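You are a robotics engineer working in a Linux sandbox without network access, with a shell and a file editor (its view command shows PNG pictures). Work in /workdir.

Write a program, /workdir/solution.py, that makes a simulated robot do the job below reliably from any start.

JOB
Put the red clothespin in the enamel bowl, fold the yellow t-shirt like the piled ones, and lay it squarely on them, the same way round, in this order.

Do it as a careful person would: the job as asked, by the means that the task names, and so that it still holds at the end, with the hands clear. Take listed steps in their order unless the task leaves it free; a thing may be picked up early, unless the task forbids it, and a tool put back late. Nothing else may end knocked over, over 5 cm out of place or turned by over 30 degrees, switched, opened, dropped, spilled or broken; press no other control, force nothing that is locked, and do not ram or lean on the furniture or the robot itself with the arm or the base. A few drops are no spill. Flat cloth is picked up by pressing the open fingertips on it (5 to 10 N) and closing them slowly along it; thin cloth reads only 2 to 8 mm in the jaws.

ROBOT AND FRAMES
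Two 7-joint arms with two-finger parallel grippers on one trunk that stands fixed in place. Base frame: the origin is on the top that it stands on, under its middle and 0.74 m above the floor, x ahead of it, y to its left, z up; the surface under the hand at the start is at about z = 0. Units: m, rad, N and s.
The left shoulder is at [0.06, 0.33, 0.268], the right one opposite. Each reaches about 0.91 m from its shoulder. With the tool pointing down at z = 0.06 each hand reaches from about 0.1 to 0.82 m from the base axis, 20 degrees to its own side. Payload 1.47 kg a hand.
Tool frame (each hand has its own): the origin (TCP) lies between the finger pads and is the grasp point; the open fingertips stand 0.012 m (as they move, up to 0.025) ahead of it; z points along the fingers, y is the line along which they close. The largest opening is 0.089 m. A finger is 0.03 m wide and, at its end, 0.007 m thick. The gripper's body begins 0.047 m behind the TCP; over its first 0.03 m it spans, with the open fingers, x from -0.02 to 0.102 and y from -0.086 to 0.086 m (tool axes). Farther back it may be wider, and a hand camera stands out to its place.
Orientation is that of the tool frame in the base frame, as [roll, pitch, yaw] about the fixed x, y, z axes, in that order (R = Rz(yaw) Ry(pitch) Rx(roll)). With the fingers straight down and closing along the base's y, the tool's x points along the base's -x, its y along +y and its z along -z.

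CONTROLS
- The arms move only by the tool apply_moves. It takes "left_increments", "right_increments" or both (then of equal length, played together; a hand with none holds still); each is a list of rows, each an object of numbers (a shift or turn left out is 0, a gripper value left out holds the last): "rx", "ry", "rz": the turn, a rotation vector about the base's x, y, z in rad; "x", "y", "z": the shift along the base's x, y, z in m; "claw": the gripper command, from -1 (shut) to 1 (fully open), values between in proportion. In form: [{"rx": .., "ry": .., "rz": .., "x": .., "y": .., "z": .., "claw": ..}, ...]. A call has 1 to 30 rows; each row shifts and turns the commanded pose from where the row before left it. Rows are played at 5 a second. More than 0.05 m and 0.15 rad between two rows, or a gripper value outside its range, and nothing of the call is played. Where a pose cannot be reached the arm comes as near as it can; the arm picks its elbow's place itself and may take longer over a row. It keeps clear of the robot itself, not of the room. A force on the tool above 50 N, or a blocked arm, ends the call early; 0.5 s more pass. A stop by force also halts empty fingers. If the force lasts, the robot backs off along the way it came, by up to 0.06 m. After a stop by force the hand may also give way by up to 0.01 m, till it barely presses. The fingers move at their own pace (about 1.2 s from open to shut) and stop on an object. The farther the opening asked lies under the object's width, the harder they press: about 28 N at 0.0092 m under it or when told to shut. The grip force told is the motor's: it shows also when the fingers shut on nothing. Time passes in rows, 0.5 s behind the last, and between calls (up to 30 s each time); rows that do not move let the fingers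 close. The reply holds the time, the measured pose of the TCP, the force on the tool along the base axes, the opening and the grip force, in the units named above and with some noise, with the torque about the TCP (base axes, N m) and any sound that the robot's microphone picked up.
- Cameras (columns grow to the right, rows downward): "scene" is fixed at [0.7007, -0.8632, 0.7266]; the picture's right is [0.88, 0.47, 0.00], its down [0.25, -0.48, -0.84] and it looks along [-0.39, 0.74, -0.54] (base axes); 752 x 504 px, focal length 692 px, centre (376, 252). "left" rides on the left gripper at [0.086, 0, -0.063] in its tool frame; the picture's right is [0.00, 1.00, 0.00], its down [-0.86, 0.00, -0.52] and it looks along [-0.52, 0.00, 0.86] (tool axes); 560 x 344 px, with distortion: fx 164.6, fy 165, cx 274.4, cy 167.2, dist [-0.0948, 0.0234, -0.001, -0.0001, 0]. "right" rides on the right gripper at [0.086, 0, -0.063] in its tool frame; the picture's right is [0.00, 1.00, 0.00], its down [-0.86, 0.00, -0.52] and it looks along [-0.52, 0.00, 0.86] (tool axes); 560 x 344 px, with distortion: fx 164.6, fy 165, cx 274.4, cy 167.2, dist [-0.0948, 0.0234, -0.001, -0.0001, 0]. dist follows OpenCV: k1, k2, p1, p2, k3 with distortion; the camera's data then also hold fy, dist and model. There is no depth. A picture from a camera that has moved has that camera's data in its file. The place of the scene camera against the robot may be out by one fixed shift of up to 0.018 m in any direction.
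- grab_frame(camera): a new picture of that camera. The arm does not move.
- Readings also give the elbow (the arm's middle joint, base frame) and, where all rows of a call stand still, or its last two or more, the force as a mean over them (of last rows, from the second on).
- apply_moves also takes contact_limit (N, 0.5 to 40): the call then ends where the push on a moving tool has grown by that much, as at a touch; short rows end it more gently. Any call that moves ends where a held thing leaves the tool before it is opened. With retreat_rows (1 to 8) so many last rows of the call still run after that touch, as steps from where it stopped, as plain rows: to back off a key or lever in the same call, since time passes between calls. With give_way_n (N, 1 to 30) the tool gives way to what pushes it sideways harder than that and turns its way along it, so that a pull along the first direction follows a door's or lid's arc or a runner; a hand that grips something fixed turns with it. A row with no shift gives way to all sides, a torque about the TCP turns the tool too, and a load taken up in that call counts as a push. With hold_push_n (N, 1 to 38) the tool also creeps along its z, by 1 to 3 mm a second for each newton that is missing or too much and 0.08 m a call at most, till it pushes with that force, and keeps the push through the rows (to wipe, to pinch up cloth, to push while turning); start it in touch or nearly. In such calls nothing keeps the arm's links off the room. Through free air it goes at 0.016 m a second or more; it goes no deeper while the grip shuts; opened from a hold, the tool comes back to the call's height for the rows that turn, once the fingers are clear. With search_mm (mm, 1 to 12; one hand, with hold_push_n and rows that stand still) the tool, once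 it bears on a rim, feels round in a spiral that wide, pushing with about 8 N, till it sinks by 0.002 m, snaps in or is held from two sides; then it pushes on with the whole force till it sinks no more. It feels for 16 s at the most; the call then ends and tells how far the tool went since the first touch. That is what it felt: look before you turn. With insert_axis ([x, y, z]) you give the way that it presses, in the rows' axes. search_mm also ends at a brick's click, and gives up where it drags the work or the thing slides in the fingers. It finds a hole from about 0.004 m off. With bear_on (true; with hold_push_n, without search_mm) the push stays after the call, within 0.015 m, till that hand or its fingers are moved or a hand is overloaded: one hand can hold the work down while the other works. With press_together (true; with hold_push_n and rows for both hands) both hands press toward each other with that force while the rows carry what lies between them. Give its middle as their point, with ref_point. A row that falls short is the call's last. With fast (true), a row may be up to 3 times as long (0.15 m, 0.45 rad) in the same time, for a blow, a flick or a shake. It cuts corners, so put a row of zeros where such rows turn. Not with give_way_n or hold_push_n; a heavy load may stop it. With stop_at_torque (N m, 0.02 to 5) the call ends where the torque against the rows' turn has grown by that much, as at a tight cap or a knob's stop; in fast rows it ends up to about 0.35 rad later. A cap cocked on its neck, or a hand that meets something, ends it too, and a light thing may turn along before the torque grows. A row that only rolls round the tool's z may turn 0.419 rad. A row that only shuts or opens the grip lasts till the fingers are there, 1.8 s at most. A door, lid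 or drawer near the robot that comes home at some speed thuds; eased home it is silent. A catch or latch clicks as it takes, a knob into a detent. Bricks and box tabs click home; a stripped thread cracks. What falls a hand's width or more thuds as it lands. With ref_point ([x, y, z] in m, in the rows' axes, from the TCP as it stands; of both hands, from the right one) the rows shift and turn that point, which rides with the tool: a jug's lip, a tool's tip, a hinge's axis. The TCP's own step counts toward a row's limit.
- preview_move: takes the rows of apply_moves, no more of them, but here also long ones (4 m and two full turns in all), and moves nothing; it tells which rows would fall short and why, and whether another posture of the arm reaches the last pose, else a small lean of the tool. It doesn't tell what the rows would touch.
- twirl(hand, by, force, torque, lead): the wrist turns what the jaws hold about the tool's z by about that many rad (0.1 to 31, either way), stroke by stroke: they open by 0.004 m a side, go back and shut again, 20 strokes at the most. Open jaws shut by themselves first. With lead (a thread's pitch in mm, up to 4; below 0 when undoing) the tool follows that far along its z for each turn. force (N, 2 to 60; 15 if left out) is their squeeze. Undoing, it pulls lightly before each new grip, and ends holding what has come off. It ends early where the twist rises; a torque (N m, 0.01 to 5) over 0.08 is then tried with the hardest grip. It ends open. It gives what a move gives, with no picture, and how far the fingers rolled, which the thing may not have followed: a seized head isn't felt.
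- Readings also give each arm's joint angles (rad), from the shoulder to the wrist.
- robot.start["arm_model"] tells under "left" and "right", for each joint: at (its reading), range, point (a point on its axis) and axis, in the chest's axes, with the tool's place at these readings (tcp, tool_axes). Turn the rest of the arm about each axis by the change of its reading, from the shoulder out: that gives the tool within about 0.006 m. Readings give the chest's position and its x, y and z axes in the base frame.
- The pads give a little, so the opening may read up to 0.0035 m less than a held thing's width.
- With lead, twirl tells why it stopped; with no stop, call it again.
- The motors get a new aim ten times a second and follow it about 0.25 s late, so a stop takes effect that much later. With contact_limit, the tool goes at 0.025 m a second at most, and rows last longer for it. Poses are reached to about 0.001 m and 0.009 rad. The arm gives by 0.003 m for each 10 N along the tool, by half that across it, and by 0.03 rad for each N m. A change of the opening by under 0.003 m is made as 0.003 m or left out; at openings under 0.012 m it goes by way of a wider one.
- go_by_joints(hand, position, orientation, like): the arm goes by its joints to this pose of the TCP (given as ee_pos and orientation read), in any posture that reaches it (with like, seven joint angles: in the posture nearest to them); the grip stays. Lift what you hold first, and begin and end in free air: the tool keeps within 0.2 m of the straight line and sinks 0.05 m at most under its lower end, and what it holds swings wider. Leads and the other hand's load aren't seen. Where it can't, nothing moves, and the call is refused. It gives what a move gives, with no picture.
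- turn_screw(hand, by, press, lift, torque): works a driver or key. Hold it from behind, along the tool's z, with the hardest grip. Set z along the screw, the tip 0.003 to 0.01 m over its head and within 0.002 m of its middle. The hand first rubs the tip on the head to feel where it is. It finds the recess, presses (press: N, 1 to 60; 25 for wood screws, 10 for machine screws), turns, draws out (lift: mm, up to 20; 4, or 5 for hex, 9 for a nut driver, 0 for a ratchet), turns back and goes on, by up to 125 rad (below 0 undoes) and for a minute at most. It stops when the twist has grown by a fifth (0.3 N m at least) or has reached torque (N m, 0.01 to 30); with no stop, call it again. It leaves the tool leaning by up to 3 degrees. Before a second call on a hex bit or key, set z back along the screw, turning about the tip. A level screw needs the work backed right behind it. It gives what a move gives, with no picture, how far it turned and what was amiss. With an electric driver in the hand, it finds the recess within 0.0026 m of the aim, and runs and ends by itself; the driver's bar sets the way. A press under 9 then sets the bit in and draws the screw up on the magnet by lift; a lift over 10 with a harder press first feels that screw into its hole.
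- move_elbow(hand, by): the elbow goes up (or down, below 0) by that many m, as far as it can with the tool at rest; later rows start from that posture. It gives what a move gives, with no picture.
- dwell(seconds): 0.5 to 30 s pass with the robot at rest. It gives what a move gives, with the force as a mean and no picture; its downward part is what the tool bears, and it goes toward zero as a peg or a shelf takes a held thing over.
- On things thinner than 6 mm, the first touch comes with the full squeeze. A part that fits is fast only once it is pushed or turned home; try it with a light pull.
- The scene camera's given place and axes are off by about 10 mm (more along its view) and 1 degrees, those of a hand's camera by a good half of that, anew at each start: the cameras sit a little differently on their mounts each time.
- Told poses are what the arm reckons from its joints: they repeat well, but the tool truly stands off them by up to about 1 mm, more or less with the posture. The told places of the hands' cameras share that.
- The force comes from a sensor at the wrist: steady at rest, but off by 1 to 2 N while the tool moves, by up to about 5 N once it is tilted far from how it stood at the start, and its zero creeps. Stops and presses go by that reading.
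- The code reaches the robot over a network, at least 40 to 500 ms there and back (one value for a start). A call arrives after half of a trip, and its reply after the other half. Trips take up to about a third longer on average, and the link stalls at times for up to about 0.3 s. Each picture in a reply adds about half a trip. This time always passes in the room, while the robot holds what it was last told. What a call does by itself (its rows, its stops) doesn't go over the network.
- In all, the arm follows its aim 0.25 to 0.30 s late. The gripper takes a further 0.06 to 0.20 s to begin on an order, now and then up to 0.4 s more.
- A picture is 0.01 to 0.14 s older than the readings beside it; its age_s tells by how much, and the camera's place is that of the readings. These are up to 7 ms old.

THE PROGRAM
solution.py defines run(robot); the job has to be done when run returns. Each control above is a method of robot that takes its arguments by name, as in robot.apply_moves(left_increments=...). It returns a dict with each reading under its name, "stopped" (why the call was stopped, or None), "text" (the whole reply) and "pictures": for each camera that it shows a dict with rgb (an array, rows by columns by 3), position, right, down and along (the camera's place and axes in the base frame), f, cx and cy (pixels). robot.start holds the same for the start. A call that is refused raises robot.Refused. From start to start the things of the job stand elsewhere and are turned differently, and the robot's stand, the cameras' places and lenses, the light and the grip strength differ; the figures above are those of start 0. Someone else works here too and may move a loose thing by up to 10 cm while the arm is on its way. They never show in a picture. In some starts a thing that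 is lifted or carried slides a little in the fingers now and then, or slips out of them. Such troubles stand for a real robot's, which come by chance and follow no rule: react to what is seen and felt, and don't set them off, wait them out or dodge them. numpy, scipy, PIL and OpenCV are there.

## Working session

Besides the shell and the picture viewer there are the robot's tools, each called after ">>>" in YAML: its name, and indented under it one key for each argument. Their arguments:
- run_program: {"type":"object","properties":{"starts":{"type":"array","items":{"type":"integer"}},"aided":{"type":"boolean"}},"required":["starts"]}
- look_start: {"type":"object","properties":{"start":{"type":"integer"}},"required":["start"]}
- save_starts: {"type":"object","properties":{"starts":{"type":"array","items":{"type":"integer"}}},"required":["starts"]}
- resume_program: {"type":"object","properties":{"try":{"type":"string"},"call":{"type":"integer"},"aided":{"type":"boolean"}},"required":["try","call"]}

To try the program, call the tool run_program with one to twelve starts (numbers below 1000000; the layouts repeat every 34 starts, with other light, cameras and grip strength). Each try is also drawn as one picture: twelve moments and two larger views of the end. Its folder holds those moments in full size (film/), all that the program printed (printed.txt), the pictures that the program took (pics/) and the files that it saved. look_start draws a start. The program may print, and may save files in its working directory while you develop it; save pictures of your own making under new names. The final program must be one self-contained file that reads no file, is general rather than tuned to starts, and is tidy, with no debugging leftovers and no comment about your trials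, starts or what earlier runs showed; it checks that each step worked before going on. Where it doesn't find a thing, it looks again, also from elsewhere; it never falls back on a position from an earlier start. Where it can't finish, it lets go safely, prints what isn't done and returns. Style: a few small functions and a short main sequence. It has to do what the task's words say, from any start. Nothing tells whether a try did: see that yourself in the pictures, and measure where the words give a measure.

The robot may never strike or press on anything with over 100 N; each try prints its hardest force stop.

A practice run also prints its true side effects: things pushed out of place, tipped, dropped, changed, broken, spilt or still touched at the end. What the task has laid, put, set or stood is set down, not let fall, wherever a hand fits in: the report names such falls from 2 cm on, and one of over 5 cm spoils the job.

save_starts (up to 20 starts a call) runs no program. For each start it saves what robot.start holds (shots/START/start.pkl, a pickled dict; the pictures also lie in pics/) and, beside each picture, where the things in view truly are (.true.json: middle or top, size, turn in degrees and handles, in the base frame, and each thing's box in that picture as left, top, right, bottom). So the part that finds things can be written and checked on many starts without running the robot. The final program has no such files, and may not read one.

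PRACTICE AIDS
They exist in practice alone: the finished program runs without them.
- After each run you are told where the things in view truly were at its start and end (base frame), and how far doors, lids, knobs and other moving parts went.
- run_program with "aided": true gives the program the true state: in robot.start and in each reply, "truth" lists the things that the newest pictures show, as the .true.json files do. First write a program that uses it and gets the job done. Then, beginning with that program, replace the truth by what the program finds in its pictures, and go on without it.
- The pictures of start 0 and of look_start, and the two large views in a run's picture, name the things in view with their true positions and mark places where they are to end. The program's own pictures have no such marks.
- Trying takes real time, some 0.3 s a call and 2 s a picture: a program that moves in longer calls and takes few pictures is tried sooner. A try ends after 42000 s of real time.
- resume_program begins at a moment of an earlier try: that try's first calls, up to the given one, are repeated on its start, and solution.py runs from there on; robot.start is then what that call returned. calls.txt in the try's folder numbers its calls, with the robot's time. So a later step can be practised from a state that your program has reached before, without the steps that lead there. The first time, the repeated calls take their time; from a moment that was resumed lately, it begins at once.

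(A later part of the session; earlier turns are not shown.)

View /workdir/view/b.png

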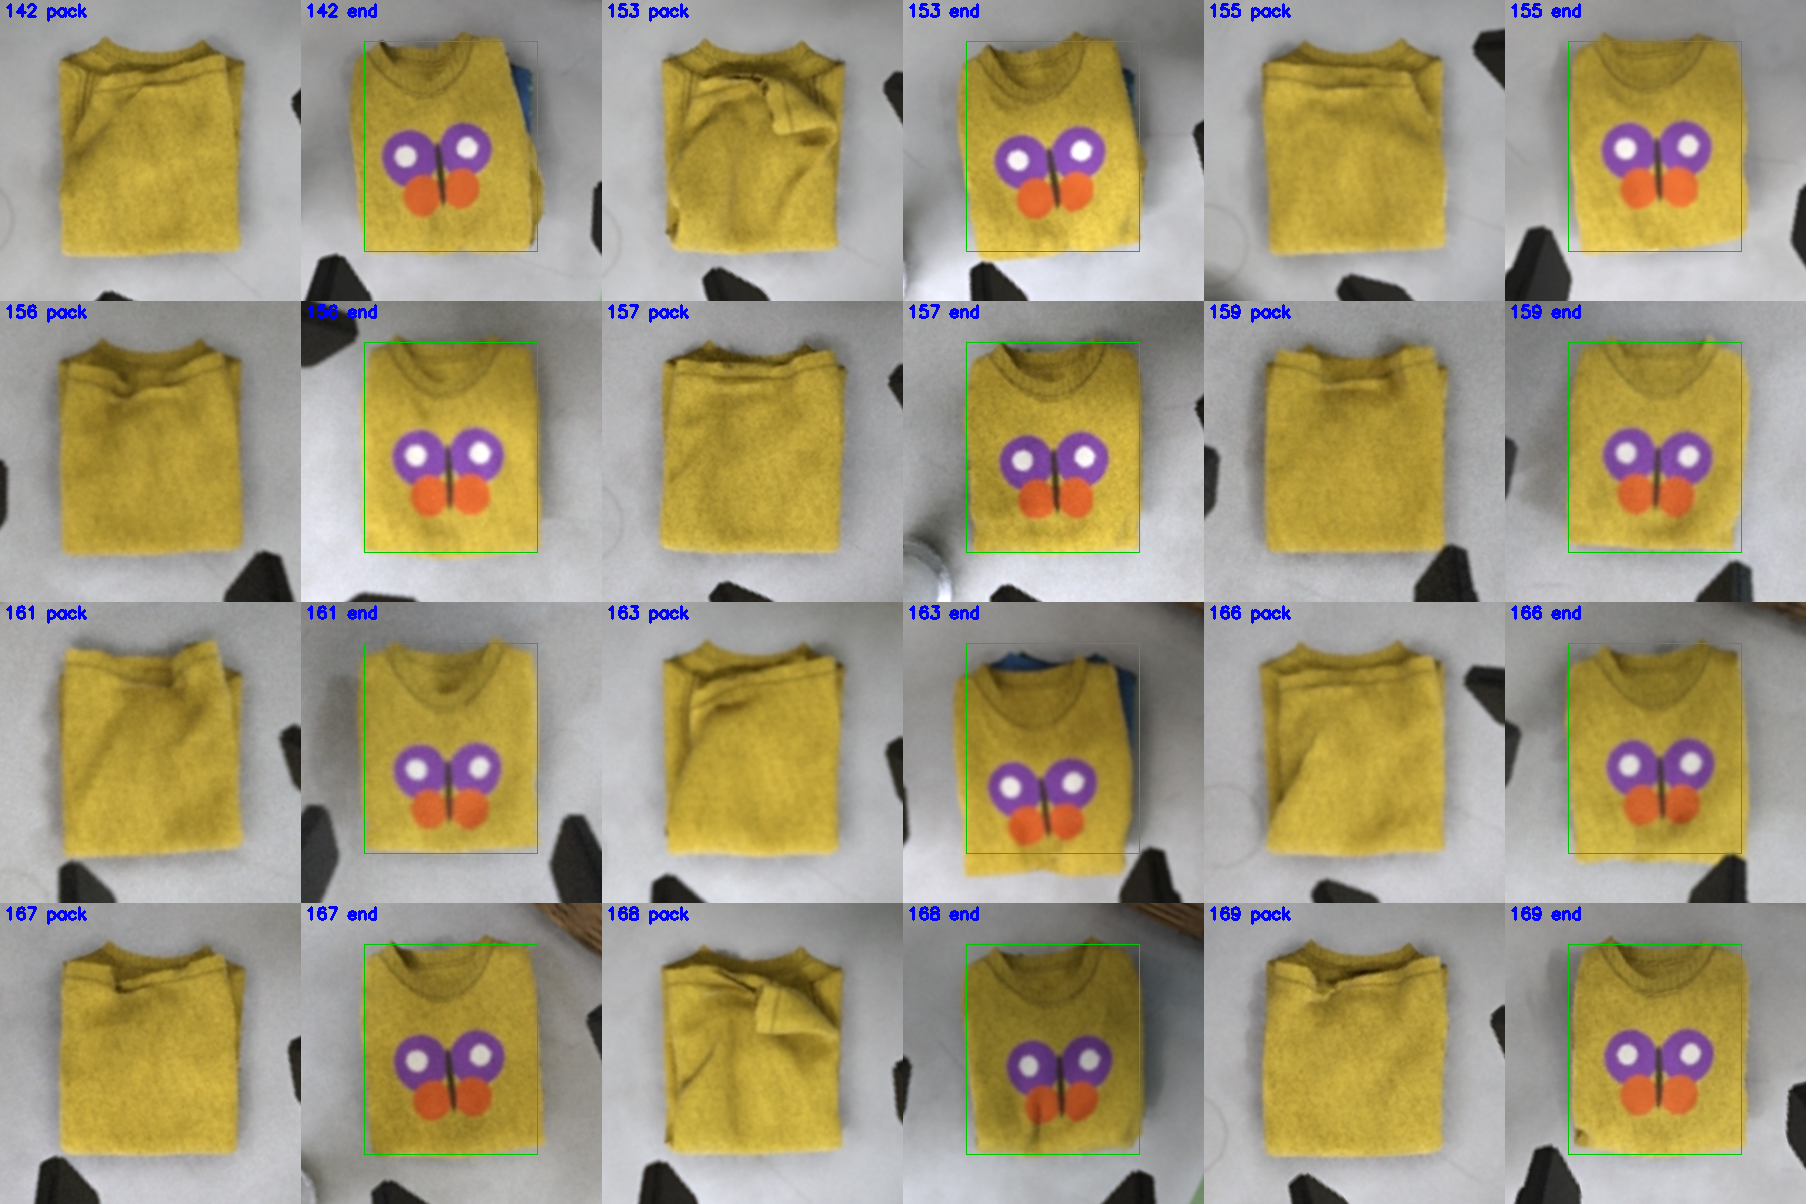

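View /workdir/view/a.png

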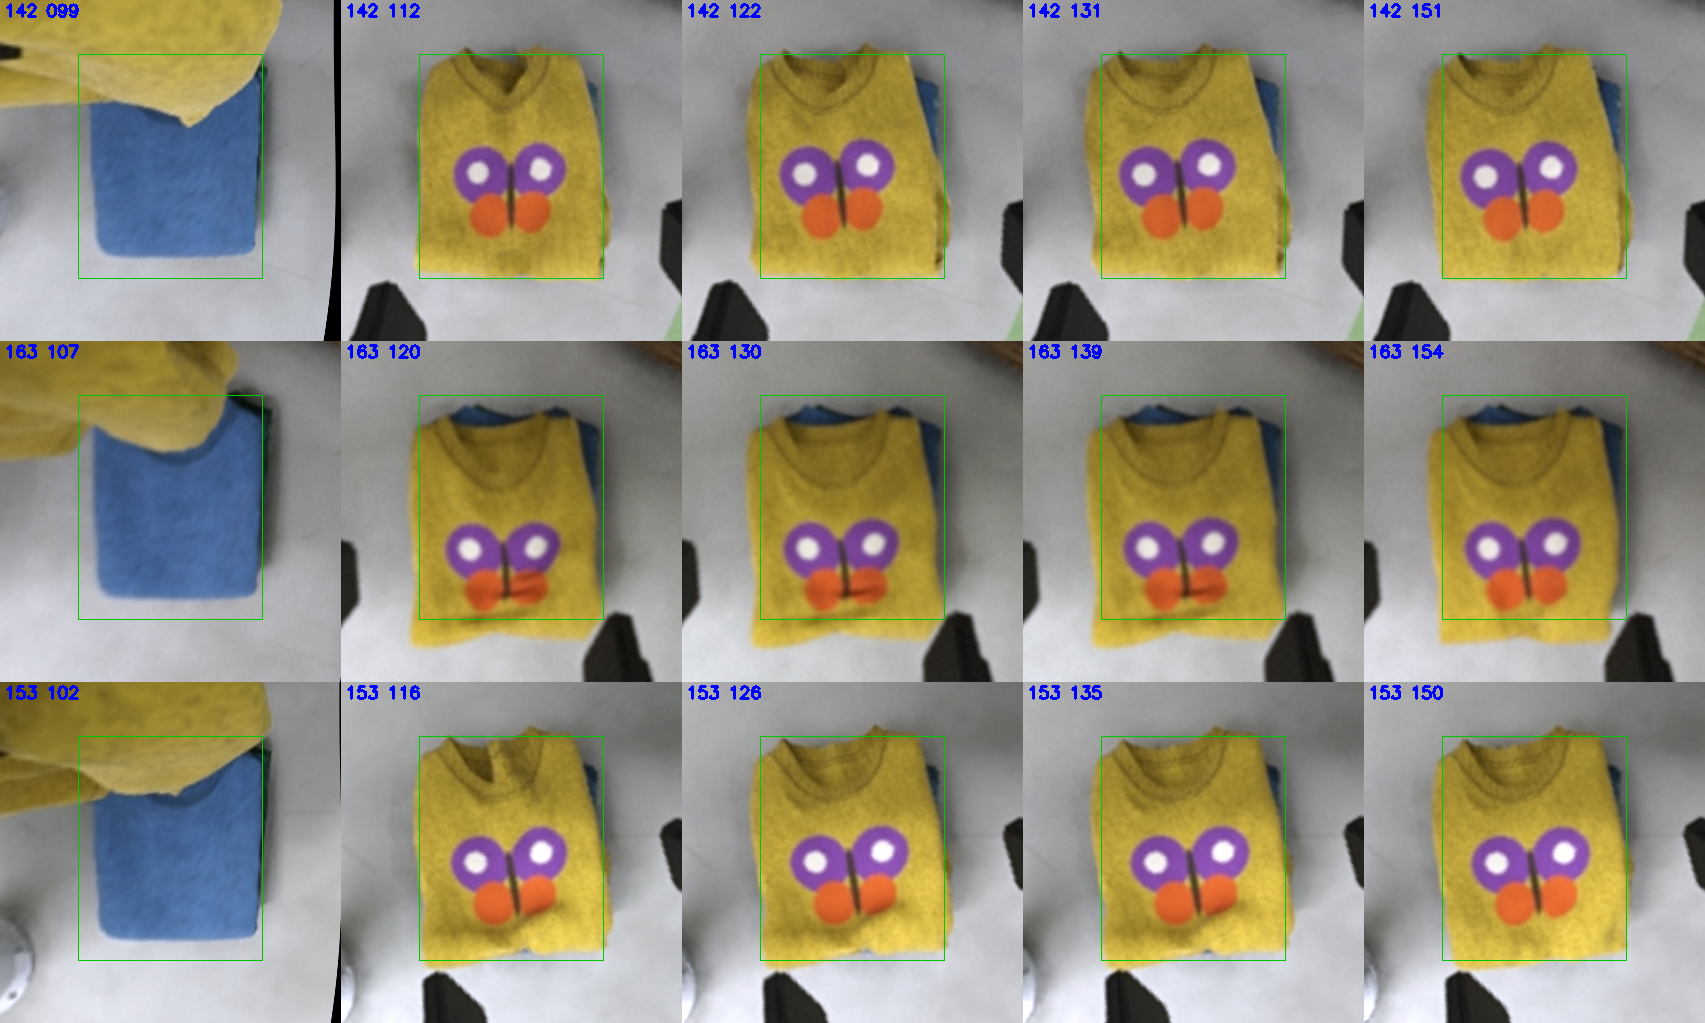

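```bash
cd /workdir; ls; cmp solution.py final_031.py && echo same; wc -l src/*.py; cat src/f_cloth.py
```

```text
dev
final_023.py
final_031.py
pics
runs
shots
solution.py
src
src_016
src_017
src_019
src_023
src_031
start0
view
same
   85 src/a_head.py
  103 src/b_see.py
  128 src/c_cloth_see.py
  182 src/d_move.py
  109 src/e_pin.py
  329 src/f_cloth.py
    9 src/r_hem.py
    2 src/v_var.py
   62 src/y_dev.py
   30 src/z_exp.py
   18 src/z_pin_only.py
 1057 total
# ---------------------------------------------------------------------------------- folding the shirt

LOOKOUTS = [(0.42, -0.18), (0.38, -0.05), (0.58, -0.2), (0.3, -0.55), (0.45, -0.45), (0.62, -0.5)]
CUFF = (0.298, 0.245)                   # along and across: just outside the middle of a cuff
HEM_GOAL = 0.424                        # along: where the hem is to lie
HEM_STROKE = 0.05                       # how far the hand brushes on, once it has let go of the hem
CUFF_BITE, HEM_BITE, PACKET_BITE = 0.04, 0.052, 0.085       # how much cloth is gathered into the jaws


class Track:
    """A line on the table that a hand works along, with its jaws closing along it."""

    def __init__(self, hand, line, tool_yaw=None):
        self.hand, self.line = hand, line
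        self.upright = down(line.yaw - PI / 2 if tool_yaw is None else tool_yaw)

    def pose(self, along, z, lean=0.0):
        """The wrist leads the fingertips by this lean; near the shoulder, by as much as there is room for."""
        tip, axis = self.line.at(along, 0, z), heading(self.line.yaw + PI / 2)
        for angle in np.linspace(lean, 0.0, 80):
            tool = turn(axis, angle) @ self.upright
            if self.hand.polar(tip)[0] > 0.4 or not self.hand.out_of_reach(tip, tool):
                break
        return self.hand.eased(tip, tool)


def views_for_cloth(hand, hint):
    """Views from one lookout after the other, those nearest to the hint first."""
    return (hand.look_down(place, 0.42) for place in sorted(LOOKOUTS, key=lambda place: apart(place, hint)))


def survey(hand):
    """Find the spread shirt, and learn from three views of it how the hand's camera sits."""
    for view in views_for_cloth(hand, LOOKOUTS[0]):
        shirt = find_shirt(view, [SPREAD], 2 * PI * shares(16))[0]
        if shirt:
            views = [view] + [hand.look_down(shirt.at(0.26, across), 0.38, shirt.yaw - yaw)
                              for across, yaw in [(0.07, PI / 2), (-0.05, PI)]]
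            if all(lies_at(view, shirt, SPREAD, 0.03) for view in views):
                shirt, hand.mount_error = fit_shirt_and_camera(views, shirt)
                dev_save('shirt', shirt); dev_layout(shirt) #DEV
                return shirt
    raise Trouble("the spread yellow t-shirt was not found")


def see_shirt(hand, shirt):
    """Look where the shirt lies now and how far it is folded."""
    for yaw in (PI, PI / 2, 3 * PI / 4):
        view = hand.look_down(shirt.at(0.24), 0.38, shirt.yaw - yaw)
        found, stage = find_shirt(view, (SPREAD, ONE_SIDE_IN, STRIP, PACKET), [shirt.yaw])
        dev_note('stage', stage, found, find_shirt.share) #DEV
        if found:
            return found, stage
    raise Trouble("the yellow t-shirt has lost its shape")


def gather(track, bite, shirt, stage):
    """Push the cloth's edge from the start of the track up against a finger that stands on the cloth.

    Tells whether all layers are held.  If not, or if the shirt has been moved, the hand ends empty.
    """
    hand = track.hand
    thickness, least_gap = (0.008, 0.006) if stage == PACKET else (0.001, 0.002)
    tip, tool = track.pose(bite / 2, 0.003 + thickness, -thickness / bite)
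    hand.fly(*above(tip, tool, 0.12))
    if not lies_at(hand.look(), shirt, stage, 0.015):
        dev_note('MOVED', lies_at.share) #DEV
        return False
    dev_note('still', lies_at.share) #DEV
    hand.follow([above(tip, tool, height) for height in (0.08, 0.045, 0.012, 0.0)], bite)
    count = max(4, round(bite / 0.012))
    closing = [row(heading(track.line.yaw) * bite / count / 2, opening=bite * (1 - t)) for t in shares(count)]
    hand.play([row(-0.001 * UP)] + closing + [row()] * 2, hold_push_n=7)
    hand.grip(0.0)
    if hand.gap >= least_gap:
        return True
    dev_note('THIN') #DEV
    hand.let_go(bite)
    return False


def turn_over(track, start, end, height, lean, last_z):
    """Carry the held edge over in an arch, as one turns a page; tell whether it got there."""
    arch = [track.pose(start + (end - start) * (1 - np.cos(PI * t)) / 2,
                       0.004 + (last_z - 0.004) * t + height * np.sin(PI * t), lean * t) for t in shares(10)]
    return track.hand.follow(arch)


def brush_open(track, start, length, z, rise):
    """Let go of a gathered edge, and lift it up and over with the trailing finger."""
    stroke = [track.pose(start + along, z + np.interp(along, [0.02, 0.04], [0, rise]), 0.05)
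              for along in np.r_[0.003, 0.006, np.arange(0.009, length + 0.005, 0.008)]]
    track.hand.follow([track.pose(start, z, 0.1)])
    track.hand.follow(stroke + [track.pose(start + length, z + 0.1, 0.05)], 0.03)


def fold_side(hand, shirt, stage):
    """Take a sleeve by its cuff and turn that side of the shirt over onto its back."""
    side = 1 if stage == SPREAD else -1
    track = Track(hand, shirt.moved(CUFF[0], side * CUFF[1], -side * 1.5), shirt.yaw - PI)
    if gather(track, CUFF_BITE, shirt, stage):
        turn_over(track, CUFF_BITE, CUFF[1] + 0.012, height=0.061, lean=0.8, last_z=0.018)
        hand.let_go()


def room_for_hem(hand, strip, margin):
    tip, tool = strip.at(0.02), down(strip.yaw - PI / 2)
    return hand.polar(tip)[0] > 0.208 + margin and not hand.cramped(tip, tool, margin / 2)


def slide_strip(hand, strip):
    """Press on the strip and slide it, turning it about its collar, till the hand has room at the hem."""
    def slid(swing, shift):
        return strip.moved(SHIRT_LENGTH + shift, turned=swing).moved(-SHIRT_LENGTH)

    choices = [(swing, shift) for swing in np.arange(-0.5, 0.51, 0.025) for shift in (0, 0.02, 0.04, 0.06)]
    swing, shift = min(choices, key=lambda c: abs(c[0]) + 20 * c[1] + 10 * (not room_for_hem(hand, slid(*c), 0.02)))
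    dev_note('swing', swing, shift) #DEV
    count = int(max(abs(swing) * 0.3, shift) / 0.012) + 2
    tips = np.array([slid(swing * t, shift * t).at(0.165, 0, -0.005) for t in np.linspace(0, 1, count + 1)])
    tool = down(strip.yaw - PI / 2)
    hand.fly(*above(tips[0], tool, 0.12))
    hand.follow([above(tips[0], tool, height) for height in (0.08, 0.045, 0.012, 0.0)], FULL_OPENING)
    slide = [row(step, UP * swing / count) for step in np.diff(tips, axis=0)]
    hand.play([row(-0.001 * UP)] + [row()] * 3 + slide, hold_push_n=4)
    hand.back_off(0.1)


def fold_hem(hand, strip):
    """Take the middle of the hem and lay it just below the collar."""
    track, end = Track(hand, strip.moved(-0.003)), HEM_GOAL - HEM_BITE
    if not gather(track, HEM_BITE, strip, STRIP):
        return
    if turn_over(track, HEM_BITE, end, height=0.078, lean=0.0, last_z=0.022):
        brush_open(track, end, HEM_STROKE, z=0.015, rise=0.012)
    else:
        hand.let_go()


def fold_shirt(hand, shirt):
    """Look at the shirt and make the fold that is due, till it is a packet."""
    for _ in range(12):
        dev_tag('s%d' % _) #DEV
        shirt, stage = see_shirt(hand, shirt)
        dev_save('s%d' % _, shirt) #DEV
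        if stage == STRIP: dev_save('strip2', shirt); dev_copy('s%d' % _, 'strip') #DEV
        if stage == PACKET:
            return shirt
        shirt = dev_fool('shirt%d' % stage, shirt) #DEV
        if stage < STRIP:
            fold_side(hand, shirt, stage)
        elif room_for_hem(hand, shirt, 0.0):
            fold_hem(hand, shirt)
        else:
            slide_strip(hand, shirt)
    raise Trouble("the yellow t-shirt could not be folded")


# ---------------------------------------------------------------------------------- piling it

DRAPE = 0.06                            # how far the packet is drawn on, once it lies on the pile


def see_pile(hand, shirt):
    """Look for the pile, first beside the shirt, and measure it from straight above."""
    for pile in map(find_pile, views_for_cloth(hand, shirt.at(0.2, -0.42))):
        dev_tag('pile') #DEV
        pile = pile and find_pile(hand.look_down(pile, 0.33))
        if pile:
            dev_save('pile', pile) #DEV
            return pile
    raise Trouble("the pile was not found")


def see_packet(hand, near, z):
    """Measure the folded shirt and its shoulders from straight above."""
    for height in (0.3, 0.42):
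        found = find_packet(hand.look_down(near, z + height), near, z)
        if found:
            dev_packet(near, z, *found) #DEV
            return found
    raise Trouble("the folded t-shirt was not found")


def lift_packet(hand, shirt):
    """Take the packet by its fold and lift it till it hangs.  Gives the track that it was lifted along."""
    for _ in range(4):
        packet = see_packet(hand, shirt.moved(0.335), PACKET_EDGE)[0]
        track = Track(hand, packet.moved(-packet.length / 2 - 0.008))
        rise = [track.pose(PACKET_BITE + 0.1 * t * t, 0.02 + 0.275 * t) for t in shares(8)]
        if gather(track, PACKET_BITE, shirt, PACKET) and hand.follow(rise) and hand.holding:
            return track
        hand.set_down()
        shirt = fold_shirt(hand, shirt)
    raise Trouble("the folded t-shirt could not be lifted")


def carry(hand, poses):
    if not (hand.follow(poses) and hand.holding):
        raise Trouble("the folded t-shirt slipped or was held up on its way")


def hang_beyond(hand, lift, pile):
    """Turn the hanging packet round and bring it beyond the pile's collar end.  Gives the pile as it lies then."""
    spin = wrapped(pile.yaw - lift.line.yaw) - PI
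    turns = [turn(UP, spin * t) @ lift.upright for t in shares(26)]
    for _ in range(4):
        here, there = hand.pose[0], pile.at(pile.length / 2 + 0.045, 0, PILE_TOP + lift.line.length - 0.015)
        carry(hand, [hand.eased(here + (there - here) * [t, t, t ** 4], tool)
                     for t, tool in zip(shares(len(turns)), turns)])
        dev_tag('hang') #DEV
        seen = find_pile_again(hand.look(), pile)
        dev_note('again', 1000 * pile.local(seen[:2])) #DEV
        if apart(seen, pile) < 0.025:
            return pile
        pile, turns = seen, turns[-1:] * 8
    raise Trouble("the pile does not stay in its place")


def drape_on(hand, length, pile):
    """Lay the hanging packet over on the pile with its collar beyond the end, and draw it on till it lies even."""
    track = Track(hand, pile.moved(turned=-PI))
    first, last = -pile.length / 2 - 0.045, length / 2 - PACKET_BITE + 0.003
    top, high, low = hand.pose[0][2], PILE_TOP + length - 0.093, PILE_TOP + 0.03
    sink = [track.pose(first, top + (high - top) * t) for t in shares(3)]
    bow = [track.pose(first + (last - DRAPE - first) * np.sin(PI / 2 * t), low + (high - low) * np.cos(PI / 2 * t),
                      0.2 * t) for t in shares(12)]
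    draw = [track.pose(last - DRAPE * (1 - t), low - 0.004, 0.2) for t in shares(7)]
    carry(hand, sink + bow + draw)
    dev_snap(hand, 'laid') #DEV
    brush_open(track, last, pile.length / 2 + 0.03 - last, z=PILE_TOP + 0.018, rise=0.02)


def shortened(opening):
    """By how much the fingers fall short of their full length at this opening."""
    return 0.055 * (1 - np.cos(np.arcsin(opening / 0.11 - 0.15)))


def lift_off(hand, tool):
    """Rise from the packet, easing the fingers together so that no cloth stays stretched over their tips."""
    tip = hand.pose[0]
    hand.follow([hand.eased(tip + 0.012 * UP, tool)])
    hand.follow([hand.eased(tip + height * UP, tool) for height in (0.018, 0.024, 0.03, 0.04, 0.08)], 0.072)


def press_on(hand, point, tool, opening, push, drift=np.zeros(3)):
    """Press the fingertips on the packet and open them slowly, the hand drifting by a share of the opening."""
    tip = point + (PILE_TOP + 0.016) * UP
    tip, tool = hand.eased(tip, hand.eased(tip + drift * (FULL_OPENING - opening), tool)[1])
    hand.fly(*hand.eased(tip + 0.08 * UP, tool))
    hand.follow([hand.eased(tip + height * UP, tool) for height in (0.05, 0.025, 0.01, 0.0)], opening)
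    openings, way = np.arange(opening, FULL_OPENING + 0.001, 0.003), tool[:, 1] * (tool[:, 1] @ drift)
    parting = [row(way * (b - a) + tool[:, 2] * (shortened(b) - shortened(a)), opening=b)
               for a, b in zip(openings, openings[1:])]
    hand.play([row(-0.001 * UP)] + [row()] * 4 + (parting or [row()]) + [row()], hold_push_n=push)
    lift_off(hand, tool)


def smooth_fold(hand, pile):
    """Hold the packet down with one finger while the other one brushes out the bulge at its fold."""
    tool = turn(heading(pile.yaw + PI / 2), 0.15) @ down(pile.yaw + PI / 2)
    press_on(hand, pile.at(), tool, opening=0.017, push=6, drift=-0.42 * heading(pile.yaw))


def smooth_chest(hand, packet):
    """Stroke the cloth below the collar to both sides, which draws out a pleat."""
    press_on(hand, packet.at(0.06), down(packet.yaw - PI), opening=0.03, push=2)


def pat_fold(hand, pile):
    """Press the packet's fold flat with the open fingers, toward each of its corners."""
    for across in (0.033, -0.033):
        press_on(hand, pile.at(0.012 - pile.length / 2, across), down(pile.yaw - PI), opening=FULL_OPENING, push=10)


def smooth_out(hand, pile):
    """Smooth the laid packet till it is as long and as broad as the pile."""
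    dev_look(hand, pile) #DEV
    smooth_fold(hand, pile)
    for excess in (0.002, -0.004, -0.008):
        packet, shoulders = see_packet(hand, pile, PILE_TOP + PACKET_EDGE)
        if packet.length < pile.length - 0.012:
            smooth_fold(hand, pile)
        elif shoulders < pile.width + excess:
            smooth_chest(hand, packet._replace(yaw=pile.yaw))
        else:
            break
    pat_fold(hand, pile)


def misfit(packet, pile):
    """By how much the packet's size or any of its edges differs from the pile's."""
    corners = np.array([packet.at(a * packet.length / 2, b * packet.width / 2) for a in (-1, 1) for b in (-1, 1)])
    size = np.array([pile.length, pile.width])
    return max(np.abs(np.abs(pile.local(corners)) - size / 2).max(), np.abs(size - packet[3:]).max())


def put_on_pile(hand, shirt):
    pile = see_pile(hand, shirt)
    pile = dev_fool('pile', pile) #DEV
    lift = lift_packet(hand, shirt)
    pile = hang_beyond(hand, lift, pile)
    drape_on(hand, lift.line.length, pile)
    smooth_out(hand, pile)
    off = misfit(see_packet(hand, pile, PILE_TOP + PACKET_EDGE)[0], pile)
    dev_low(hand, pile) #DEV
    if off > 0.025:
        raise Trouble(f"the t-shirt is {100 * off:.1f} cm off the pile's size or edges")
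    print(f"The t-shirt lies within {100 * off:.1f} cm of the pile's size and edges.")


def run(robot):
    left, right = Hand(robot, "left"), Hand(robot, "right")
    to_do = ["put the red clothespin in the bowl", "fold the yellow t-shirt", "lay it squarely on the pile"]
    try:
        right.park()
        put_pin_in_bowl(left)
        to_do.pop(0)
        left.park()
        shirt = fold_shirt(right, survey(right))
        to_do.pop(0)
        put_on_pile(right, shirt)
    except (Trouble, robot.Refused) as trouble:
        dev_trace() #DEV
        print(f"Not done: {'; '.join(to_do)} ({trouble}).")
    for hand in (left, right):
        with suppress(robot.Refused):
            hand.set_down()
            hand.park()
```

```bash
cd /workdir; cat src/d_move.py; cat src/y_dev.py src/r_hem.py src/v_var.py; cat dev/mk.sh dev/final.sh
```

```text
# ---------------------------------------------------------------------------------- moving

class Chain:
    """The kinematics of one arm."""

    def __init__(self, start, side):
        model = start["arm_model"][side]
        origin, axes = np.array(start["chest position"]), np.array(start["chest axes"]).T
        self.readings, self.limits = np.array(model["at"]), np.array(model["range"])
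        self.points, self.axes = model["point"] @ axes.T + origin, model["axis"] @ axes.T
        self.tcp, self.tool = axes @ model["tcp"] + origin, axes @ np.array(model["tool_axes"]).T
        self.shoulder = self.points[1]

    def forward(self, angles):
        rotation, shift, points, axes = np.eye(3), np.zeros(3), [], []
        for point, axis, own in zip(self.points, self.axes, turn(self.axes, (angles - self.readings)[:, None])):
            points.append(rotation @ point + shift)
            axes.append(rotation @ axis)
            shift, rotation = shift + rotation @ (point - own @ point), rotation @ own
        return rotation @ self.tcp + shift, rotation @ self.tool, np.array(points), np.array(axes)

    def solve(self, tcp, tool, angles):
        for _ in range(60):
            now, now_tool, points, axes = self.forward(angles)
            error = np.r_[tcp - now, 0.3 * Rotation.from_matrix(tool @ now_tool.T).as_rotvec()]
            jacobian = np.vstack([np.cross(axes, now - points).T, 0.3 * axes.T])
            inverse = jacobian.T @ np.linalg.inv(jacobian @ jacobian.T + 1e-4 * np.eye(6))
            step = inverse @ error - (np.eye(7) - inverse @ jacobian)[:, 2] * 0.3 * angles[2]
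            angles = np.clip(angles + step / max(1, np.abs(step).max() / 0.3), *self.limits.T)
        return 100 * np.linalg.norm(error) + abs(angles[4]) + 0.1 * abs(angles[6]), angles.tolist()

    def posture(self, tcp, tool):
        """Joint angles for this pose, with the elbow up and the arm facing it."""
        swing = bearing(tcp - 0.1 * tool[:, 2] - self.shoulder) * self.axes[0, 2]
        return min(self.solve(tcp, tool, np.array([swing, 0, 0, 1.8, 0, 1.2, roll])) for roll in (-2, 0, 2))[1]


class Hand:
    """One arm with its gripper and camera.  A pose is the fingertips' place and the tool's axes."""

    def __init__(self, robot, side):
        self.robot, self.side, self.reply = robot, side, robot.start
        self.chain = Chain(robot.start, side)
        self.mount_error = np.zeros(6)

    @property
    def gap(self):
        return self.reply[self.side + "_finger_gap"]

    @property
    def holding(self):
        return 0.0015 < self.gap < 0.028

    @property
    def pose(self):
        tool = Rotation.from_euler("xyz", self.reply[self.side + "_orientation"]).as_matrix()
        return self.reply[self.side + "_ee_pos"] + TIP_AHEAD * tool[:, 2], tool

    def polar(self, point):
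        """How far a point lies from the arm's upright axis, and in which direction."""
        offset = np.subtract(point[:2], self.chain.shoulder[:2])
        return np.linalg.norm(offset), bearing(offset)

    def out_of_reach(self, tip, tool):
        """By how much the wrist would be too near to the shoulder or too far from it."""
        wrist = tip - WRIST_BEHIND * tool[:, 2] - self.chain.shoulder
        along = wrist @ tool[:, 2]
        stretch = np.hypot(along, np.linalg.norm(wrist - along * tool[:, 2]) - 0.076)
        return max(0.0, 0.2 - np.hypot(*wrist[:2]), 0.136 - stretch, stretch - 0.638)

    def cramped(self, tip, tool, margin=0.0):
        """By how much the gripper would be too near to the post or to the arm's own foot."""
        corners = tip + GRIPPER_CORNERS @ tool.T
        to_post = np.hypot(corners[:, 0] - np.clip(corners[:, 0], *POST_PLATE), corners[:, 1])
        to_foot = np.linalg.norm((corners - self.chain.shoulder)[:, :2], axis=1)
        return max(0.0, margin + 0.05 - to_post.min(), margin + 0.08 - to_foot.min())

    def eased(self, tip, tool):
        """The pose, with the tool leant in or out just enough to be in reach."""
        radius, direction = self.polar(tip)
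        for lean in np.arange(0, 1.2, 0.01) * (1 if radius < 0.4 else -1):
            leant = turn(heading(direction + PI / 2), lean) @ tool
            if not self.out_of_reach(tip, leant):
                break
        return tip, leant

    def play(self, rows, **options):
        """Play rows of increments; tell whether they all ran."""
        for first in range(0, len(rows), 30):
            self.reply = self.robot.apply_moves(**{self.side + "_increments": rows[first:first + 30]}, **options)
            dev_log(self, 'play %d %s' % (len(rows), options)) #DEV
            if self.reply["stopped"]:
                return False
        return True

    def follow(self, poses, opening=None, step=0.049, **options):
        """Go through these poses on straight lines."""
        (tip, tool), rows = self.pose, []
        for next_tip, next_tool in poses:
            shift = next_tip - tip - TIP_AHEAD * (next_tool - tool)[:, 2]
            spin = Rotation.from_matrix(next_tool @ tool.T).as_rotvec()
            count = int(max(np.linalg.norm(shift) / step, np.linalg.norm(spin) / 0.148)) + 1
            rows += [row(shift / count, spin / count, opening)] * count
            tip, tool = next_tip, next_tool
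        return self.play(rows, **options)

    def swing(self, tip, tool):
        tcp = tip - TIP_AHEAD * tool[:, 2]
        self.reply = self.robot.go_by_joints(
            hand=self.side, position=tcp.tolist(), like=self.chain.posture(tcp, tool),
            orientation=Rotation.from_matrix(tool).as_euler("xyz").tolist())
        dev_log(self, 'fly') #DEV

    def fly(self, tip, tool):
        """Go to a pose through free air; where there is no direct way, by way of an upright pose higher up."""
        try:
            self.swing(tip, tool)
        except self.robot.Refused:
            dev_note('REFUSED', tip, tool[:, 2], tool[:, 0]) #DEV
            radius, direction = self.polar((tip + self.pose[0]) / 2)
            middle = self.chain.shoulder + np.clip(radius, 0.3, 0.4) * heading(direction)
            self.swing(middle, down(direction + PI))
            self.swing(tip, tool)

    def grip(self, opening):
        self.play([row(opening=opening)])

    def back_off(self, height, opening=None):
        """Draw back along the fingers till they are this high."""
        tip, tool = self.pose
        self.follow([above(tip, tool, max(0.0, height - tip[2]))], opening, step=0.03)

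    def let_go(self, opening=0.03):
        """Open the fingers, draw them out and rise."""
        tip, tool = self.pose
        out = tip - 0.04 * tool[:, 2]
        points = [tip + 0.003 * t * UP for t in shares(3)] + [out, out + 0.08 * UP]
        self.follow([(point, tool) for point in points], opening)

    def set_down(self):
        """Lower what the hand may hold till it rests, and get clear of it."""
        tip, tool = self.pose
        if self.holding:
            self.follow([(np.r_[tip[:2], 0.004], tool)], contact_limit=4)
        if self.pose[0][2] < 0.11:
            self.let_go(max(0.03, self.gap))

    def look(self, camera=None):
        picture = self.robot.grab_frame(camera=camera or self.side)["pictures"][camera or self.side]
        dev_pic(self, camera or self.side, picture) #DEV
        return View(picture, np.zeros(6) if camera else self.mount_error)

    def look_down(self, point, height, yaw=None):
        """A picture from straight above a point."""
        radius, direction = self.polar(point)
        if yaw is None:
            yaw = direction - np.interp(radius, [0.3, 0.5], [PI / 2, PI])
        tool = down(yaw, CAMERA_PITCH)
        self.fly(*self.eased(np.r_[point[:2], height] - tool @ (CAMERA_IN_TOOL - TIP_AHEAD * UP), tool))
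        if self.gap < FULL_OPENING - 0.005:
            self.grip(FULL_OPENING)
        return self.look()

    def park(self):
        """Draw the hand back, high up, where it is out of the other one's way."""
        direction = -0.6
        yaw = direction + (PI / 2 if self.side == "left" else -PI / 2)
        self.fly(np.r_[(self.chain.shoulder + 0.23 * heading(direction))[:2], 0.42], down(yaw))


def row(shift=(0, 0, 0), spin=(0, 0, 0), opening=None):
    values = dict(zip(("x", "y", "z", "rx", "ry", "rz"), map(float, (*shift, *spin))))
    if opening is not None:
        values["claw"] = float(np.clip(2 * opening / FULL_OPENING - 1, -1, 1))
    return values


def above(tip, tool, height):
    """The pose drawn back along the fingers, so that it is higher by this much."""
    return tip + tool[:, 2] * height / tool[2, 2], tool




import json, time, traceback, shutil
DEV = dict(log=open('log.txt', 'w'), t0=time.time(), n=0, tag=None, last=None, fool={}, k=0)
def dev_note(*a):
    print(*[('P(%s)' % ' '.join('%.3f' % x for x in v)) if isinstance(v, Patch) else (np.round(v, 3) if isinstance(v, (np.ndarray, float, tuple)) else v) for v in a], file=DEV['log'], flush=True)
def dev_log(h, what):
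    l, s = h.reply, h.side
    dev_note(f"[{l['clock']:.1f} {time.time()-DEV['t0']:.0f}] {s[0].upper()} {what} tip={np.round(h.pose[0],3)} z={np.round(h.pose[1][:,2],2)} f={l[s+'_ft_force']} gap={h.gap} g={l[s+'_grasp_force']} q={np.round(l[s+'_joint angles'],1)}", 'STOP:' + str(l['stopped'])[:120] if l['stopped'] else '')
def dev_pic(h, cam, c):
    tag = DEV['last'] = DEV['tag'] or 'p%02d' % DEV['n']; DEV['n'] += 1; DEV['tag'] = None
    cv2.imwrite(f'{tag}.png', c['rgb'][:, :, ::-1]); d = {k: (v.tolist() if hasattr(v, 'tolist') else v) for k, v in c.items() if k != 'rgb'}
    d['fix'] = (h.mount_error if cam == h.side else np.zeros(6)).tolist(); json.dump(d, open(f'{tag}.json', 'w')); dev_note('pic', tag, cam)
def dev_copy(a, b):
    for e in ('.png', '.json'): shutil.copy(DEV['last'] + e, b + e)
def dev_tag(t): DEV['tag'] = t
def dev_snap(h, tag, cam=None): dev_tag(tag); h.look(cam)
def dev_save(name, p): json.dump([float(x) for x in p], open(name + '.frame', 'w')); dev_note(name, p)
def dev_trace(): dev_note(traceback.format_exc())
def dev_layout(shirt):
    k = int(np.argmin(np.linalg.norm(np.array(CENTRES) - shirt.at(0.231)[:2], axis=1)))
    v = dict(VAR.get(k, {})); DEV['fool'] = dict(v.pop('fool', {})); DEV['extra'] = v.pop('extra', []); globals().update(v); dev_note('layout', k, VAR.get(k))
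def dev_fool(name, p):
    if name in DEV['fool']: dev_note('FOOL', name); return p.moved(*DEV['fool'].pop(name))
    return p
def dev_packet(near, z, p, sh):
    tag = 'pack' if z < 0.03 else 'e%d' % DEV['k']; dev_copy(0, tag); dev_save(tag, p)
    if z > 0.03:
        DEV['k'] += 1; dev_copy(0, 'final')
        print(tag, *np.round(1000 * np.r_[near.local(p[:2]), p.length, p.width, sh]).astype(int), round(np.degrees(wrapped(p.yaw - near.yaw))), 'z%s' % DEV.get('top'), end=' | ')
    else: print('pack z%s' % DEV.get('top'), end=' | ')
def dev_look(h, pile): see_packet(h, pile, 0.054)
def dev_low(right, pile):
    for u, v, opening, push in DEV.get('extra', []):
        tip, tool = right.eased(pile.at(u, v, PILE_TOP + 0.016), down(pile.yaw - PI))
        right.fly(*right.eased(tip + 0.08 * UP, tool)); right.follow([right.eased(tip + h * UP, tool) for h in (0.05, 0.025, 0.01, 0.0)], opening)
        right.play([row(-0.001 * UP)] + [row()] * 6, hold_push_n=push); right.follow([right.eased(right.pose[0] + h * UP, tool) for h in (0.02, 0.08)])
        right.look(); print('pat(%d,%d) z%s' % (1000 * u, 1000 * v, DEV.get('top')), end=' | ')
    see_packet(right, pile, 0.054)
    radius, az = right.polar(pile)
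    yaw = az - np.interp(radius, [0.3, 0.5], [PI / 2, 0.6 * PI])
    right.fly(*right.eased(pile.at(z=0.15) - 0.1 * heading(yaw), down(yaw, -0.1))); dev_snap(right, 'low')
def dev_drop(h):
    x, y = h.robot.start['left_ee_pos'][:2]
    if DEV.get('drop') is None: DEV['drop'] = any(t['name'] == 'red clothespin' and min(apart(t['centre'], q) for q in DROPS + [(9, 9)]) < 0.002 for t in DEV['start'])
    if DEV['drop']: DEV['drop'] = False; dev_note('DROP'); h.grip(0.03); h.grip(0.0)
class Proxy:
    def __init__(s, r): s.r = r
    def __getattr__(s, n): return getattr(s.r, n)
    def grab_frame(s, camera):
        reply = s.r.grab_frame(camera=camera)
        for t in dev_things(reply):
            if t['name'] == 'yellow t-shirt': DEV['top'] = round(1000 * t['top_z']); dev_note('truth', json.dumps(t))
            if t['name'] == 'folded blue t-shirt': dev_note('truth', json.dumps(t))
        return reply
def dev_things(reply):
    t = reply.get('truth') or []
    return t.get('things', []) if isinstance(t, dict) else t
real_run = run
def run(robot):
    DEV['start'] = dev_things(robot.start); dev_note(str(robot.start.get('truth'))[:300])
    real_run(Proxy(robot))

def run(robot):
    hand = Hand(Proxy(robot), 'right'); pile = Patch(0.261, -0.633, np.radians(32), 0.21, 0.178); dev_save('pile', pile)
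    hand.mount_error = np.array([1, 5, -1, -9, -7, -4]) / 1000
    lift_off(hand, hand.pose[1])
    dev_snap(hand, 'a1'); print(DEV.get('top'))
    for i, v in enumerate((0.0, 0.035, -0.035)):
        pat_fold(hand, pile.moved(0, v)); dev_snap(hand, 'c%d' % i, 'scene'); print(v, DEV.get('top'))
    see_packet(hand, pile, 0.054)
VAR = {}
DROPS = []
cd /workdir; cat src/{a_head,b_see,c_cloth_see,d_move,e_pin,f_cloth,y_dev,v_var}.py dev/centres.py > solution.py
cd /workdir; cat src/{a_head,b_see,c_cloth_see,d_move,e_pin,f_cloth}.py | grep -v '#DEV' > solution.py
```

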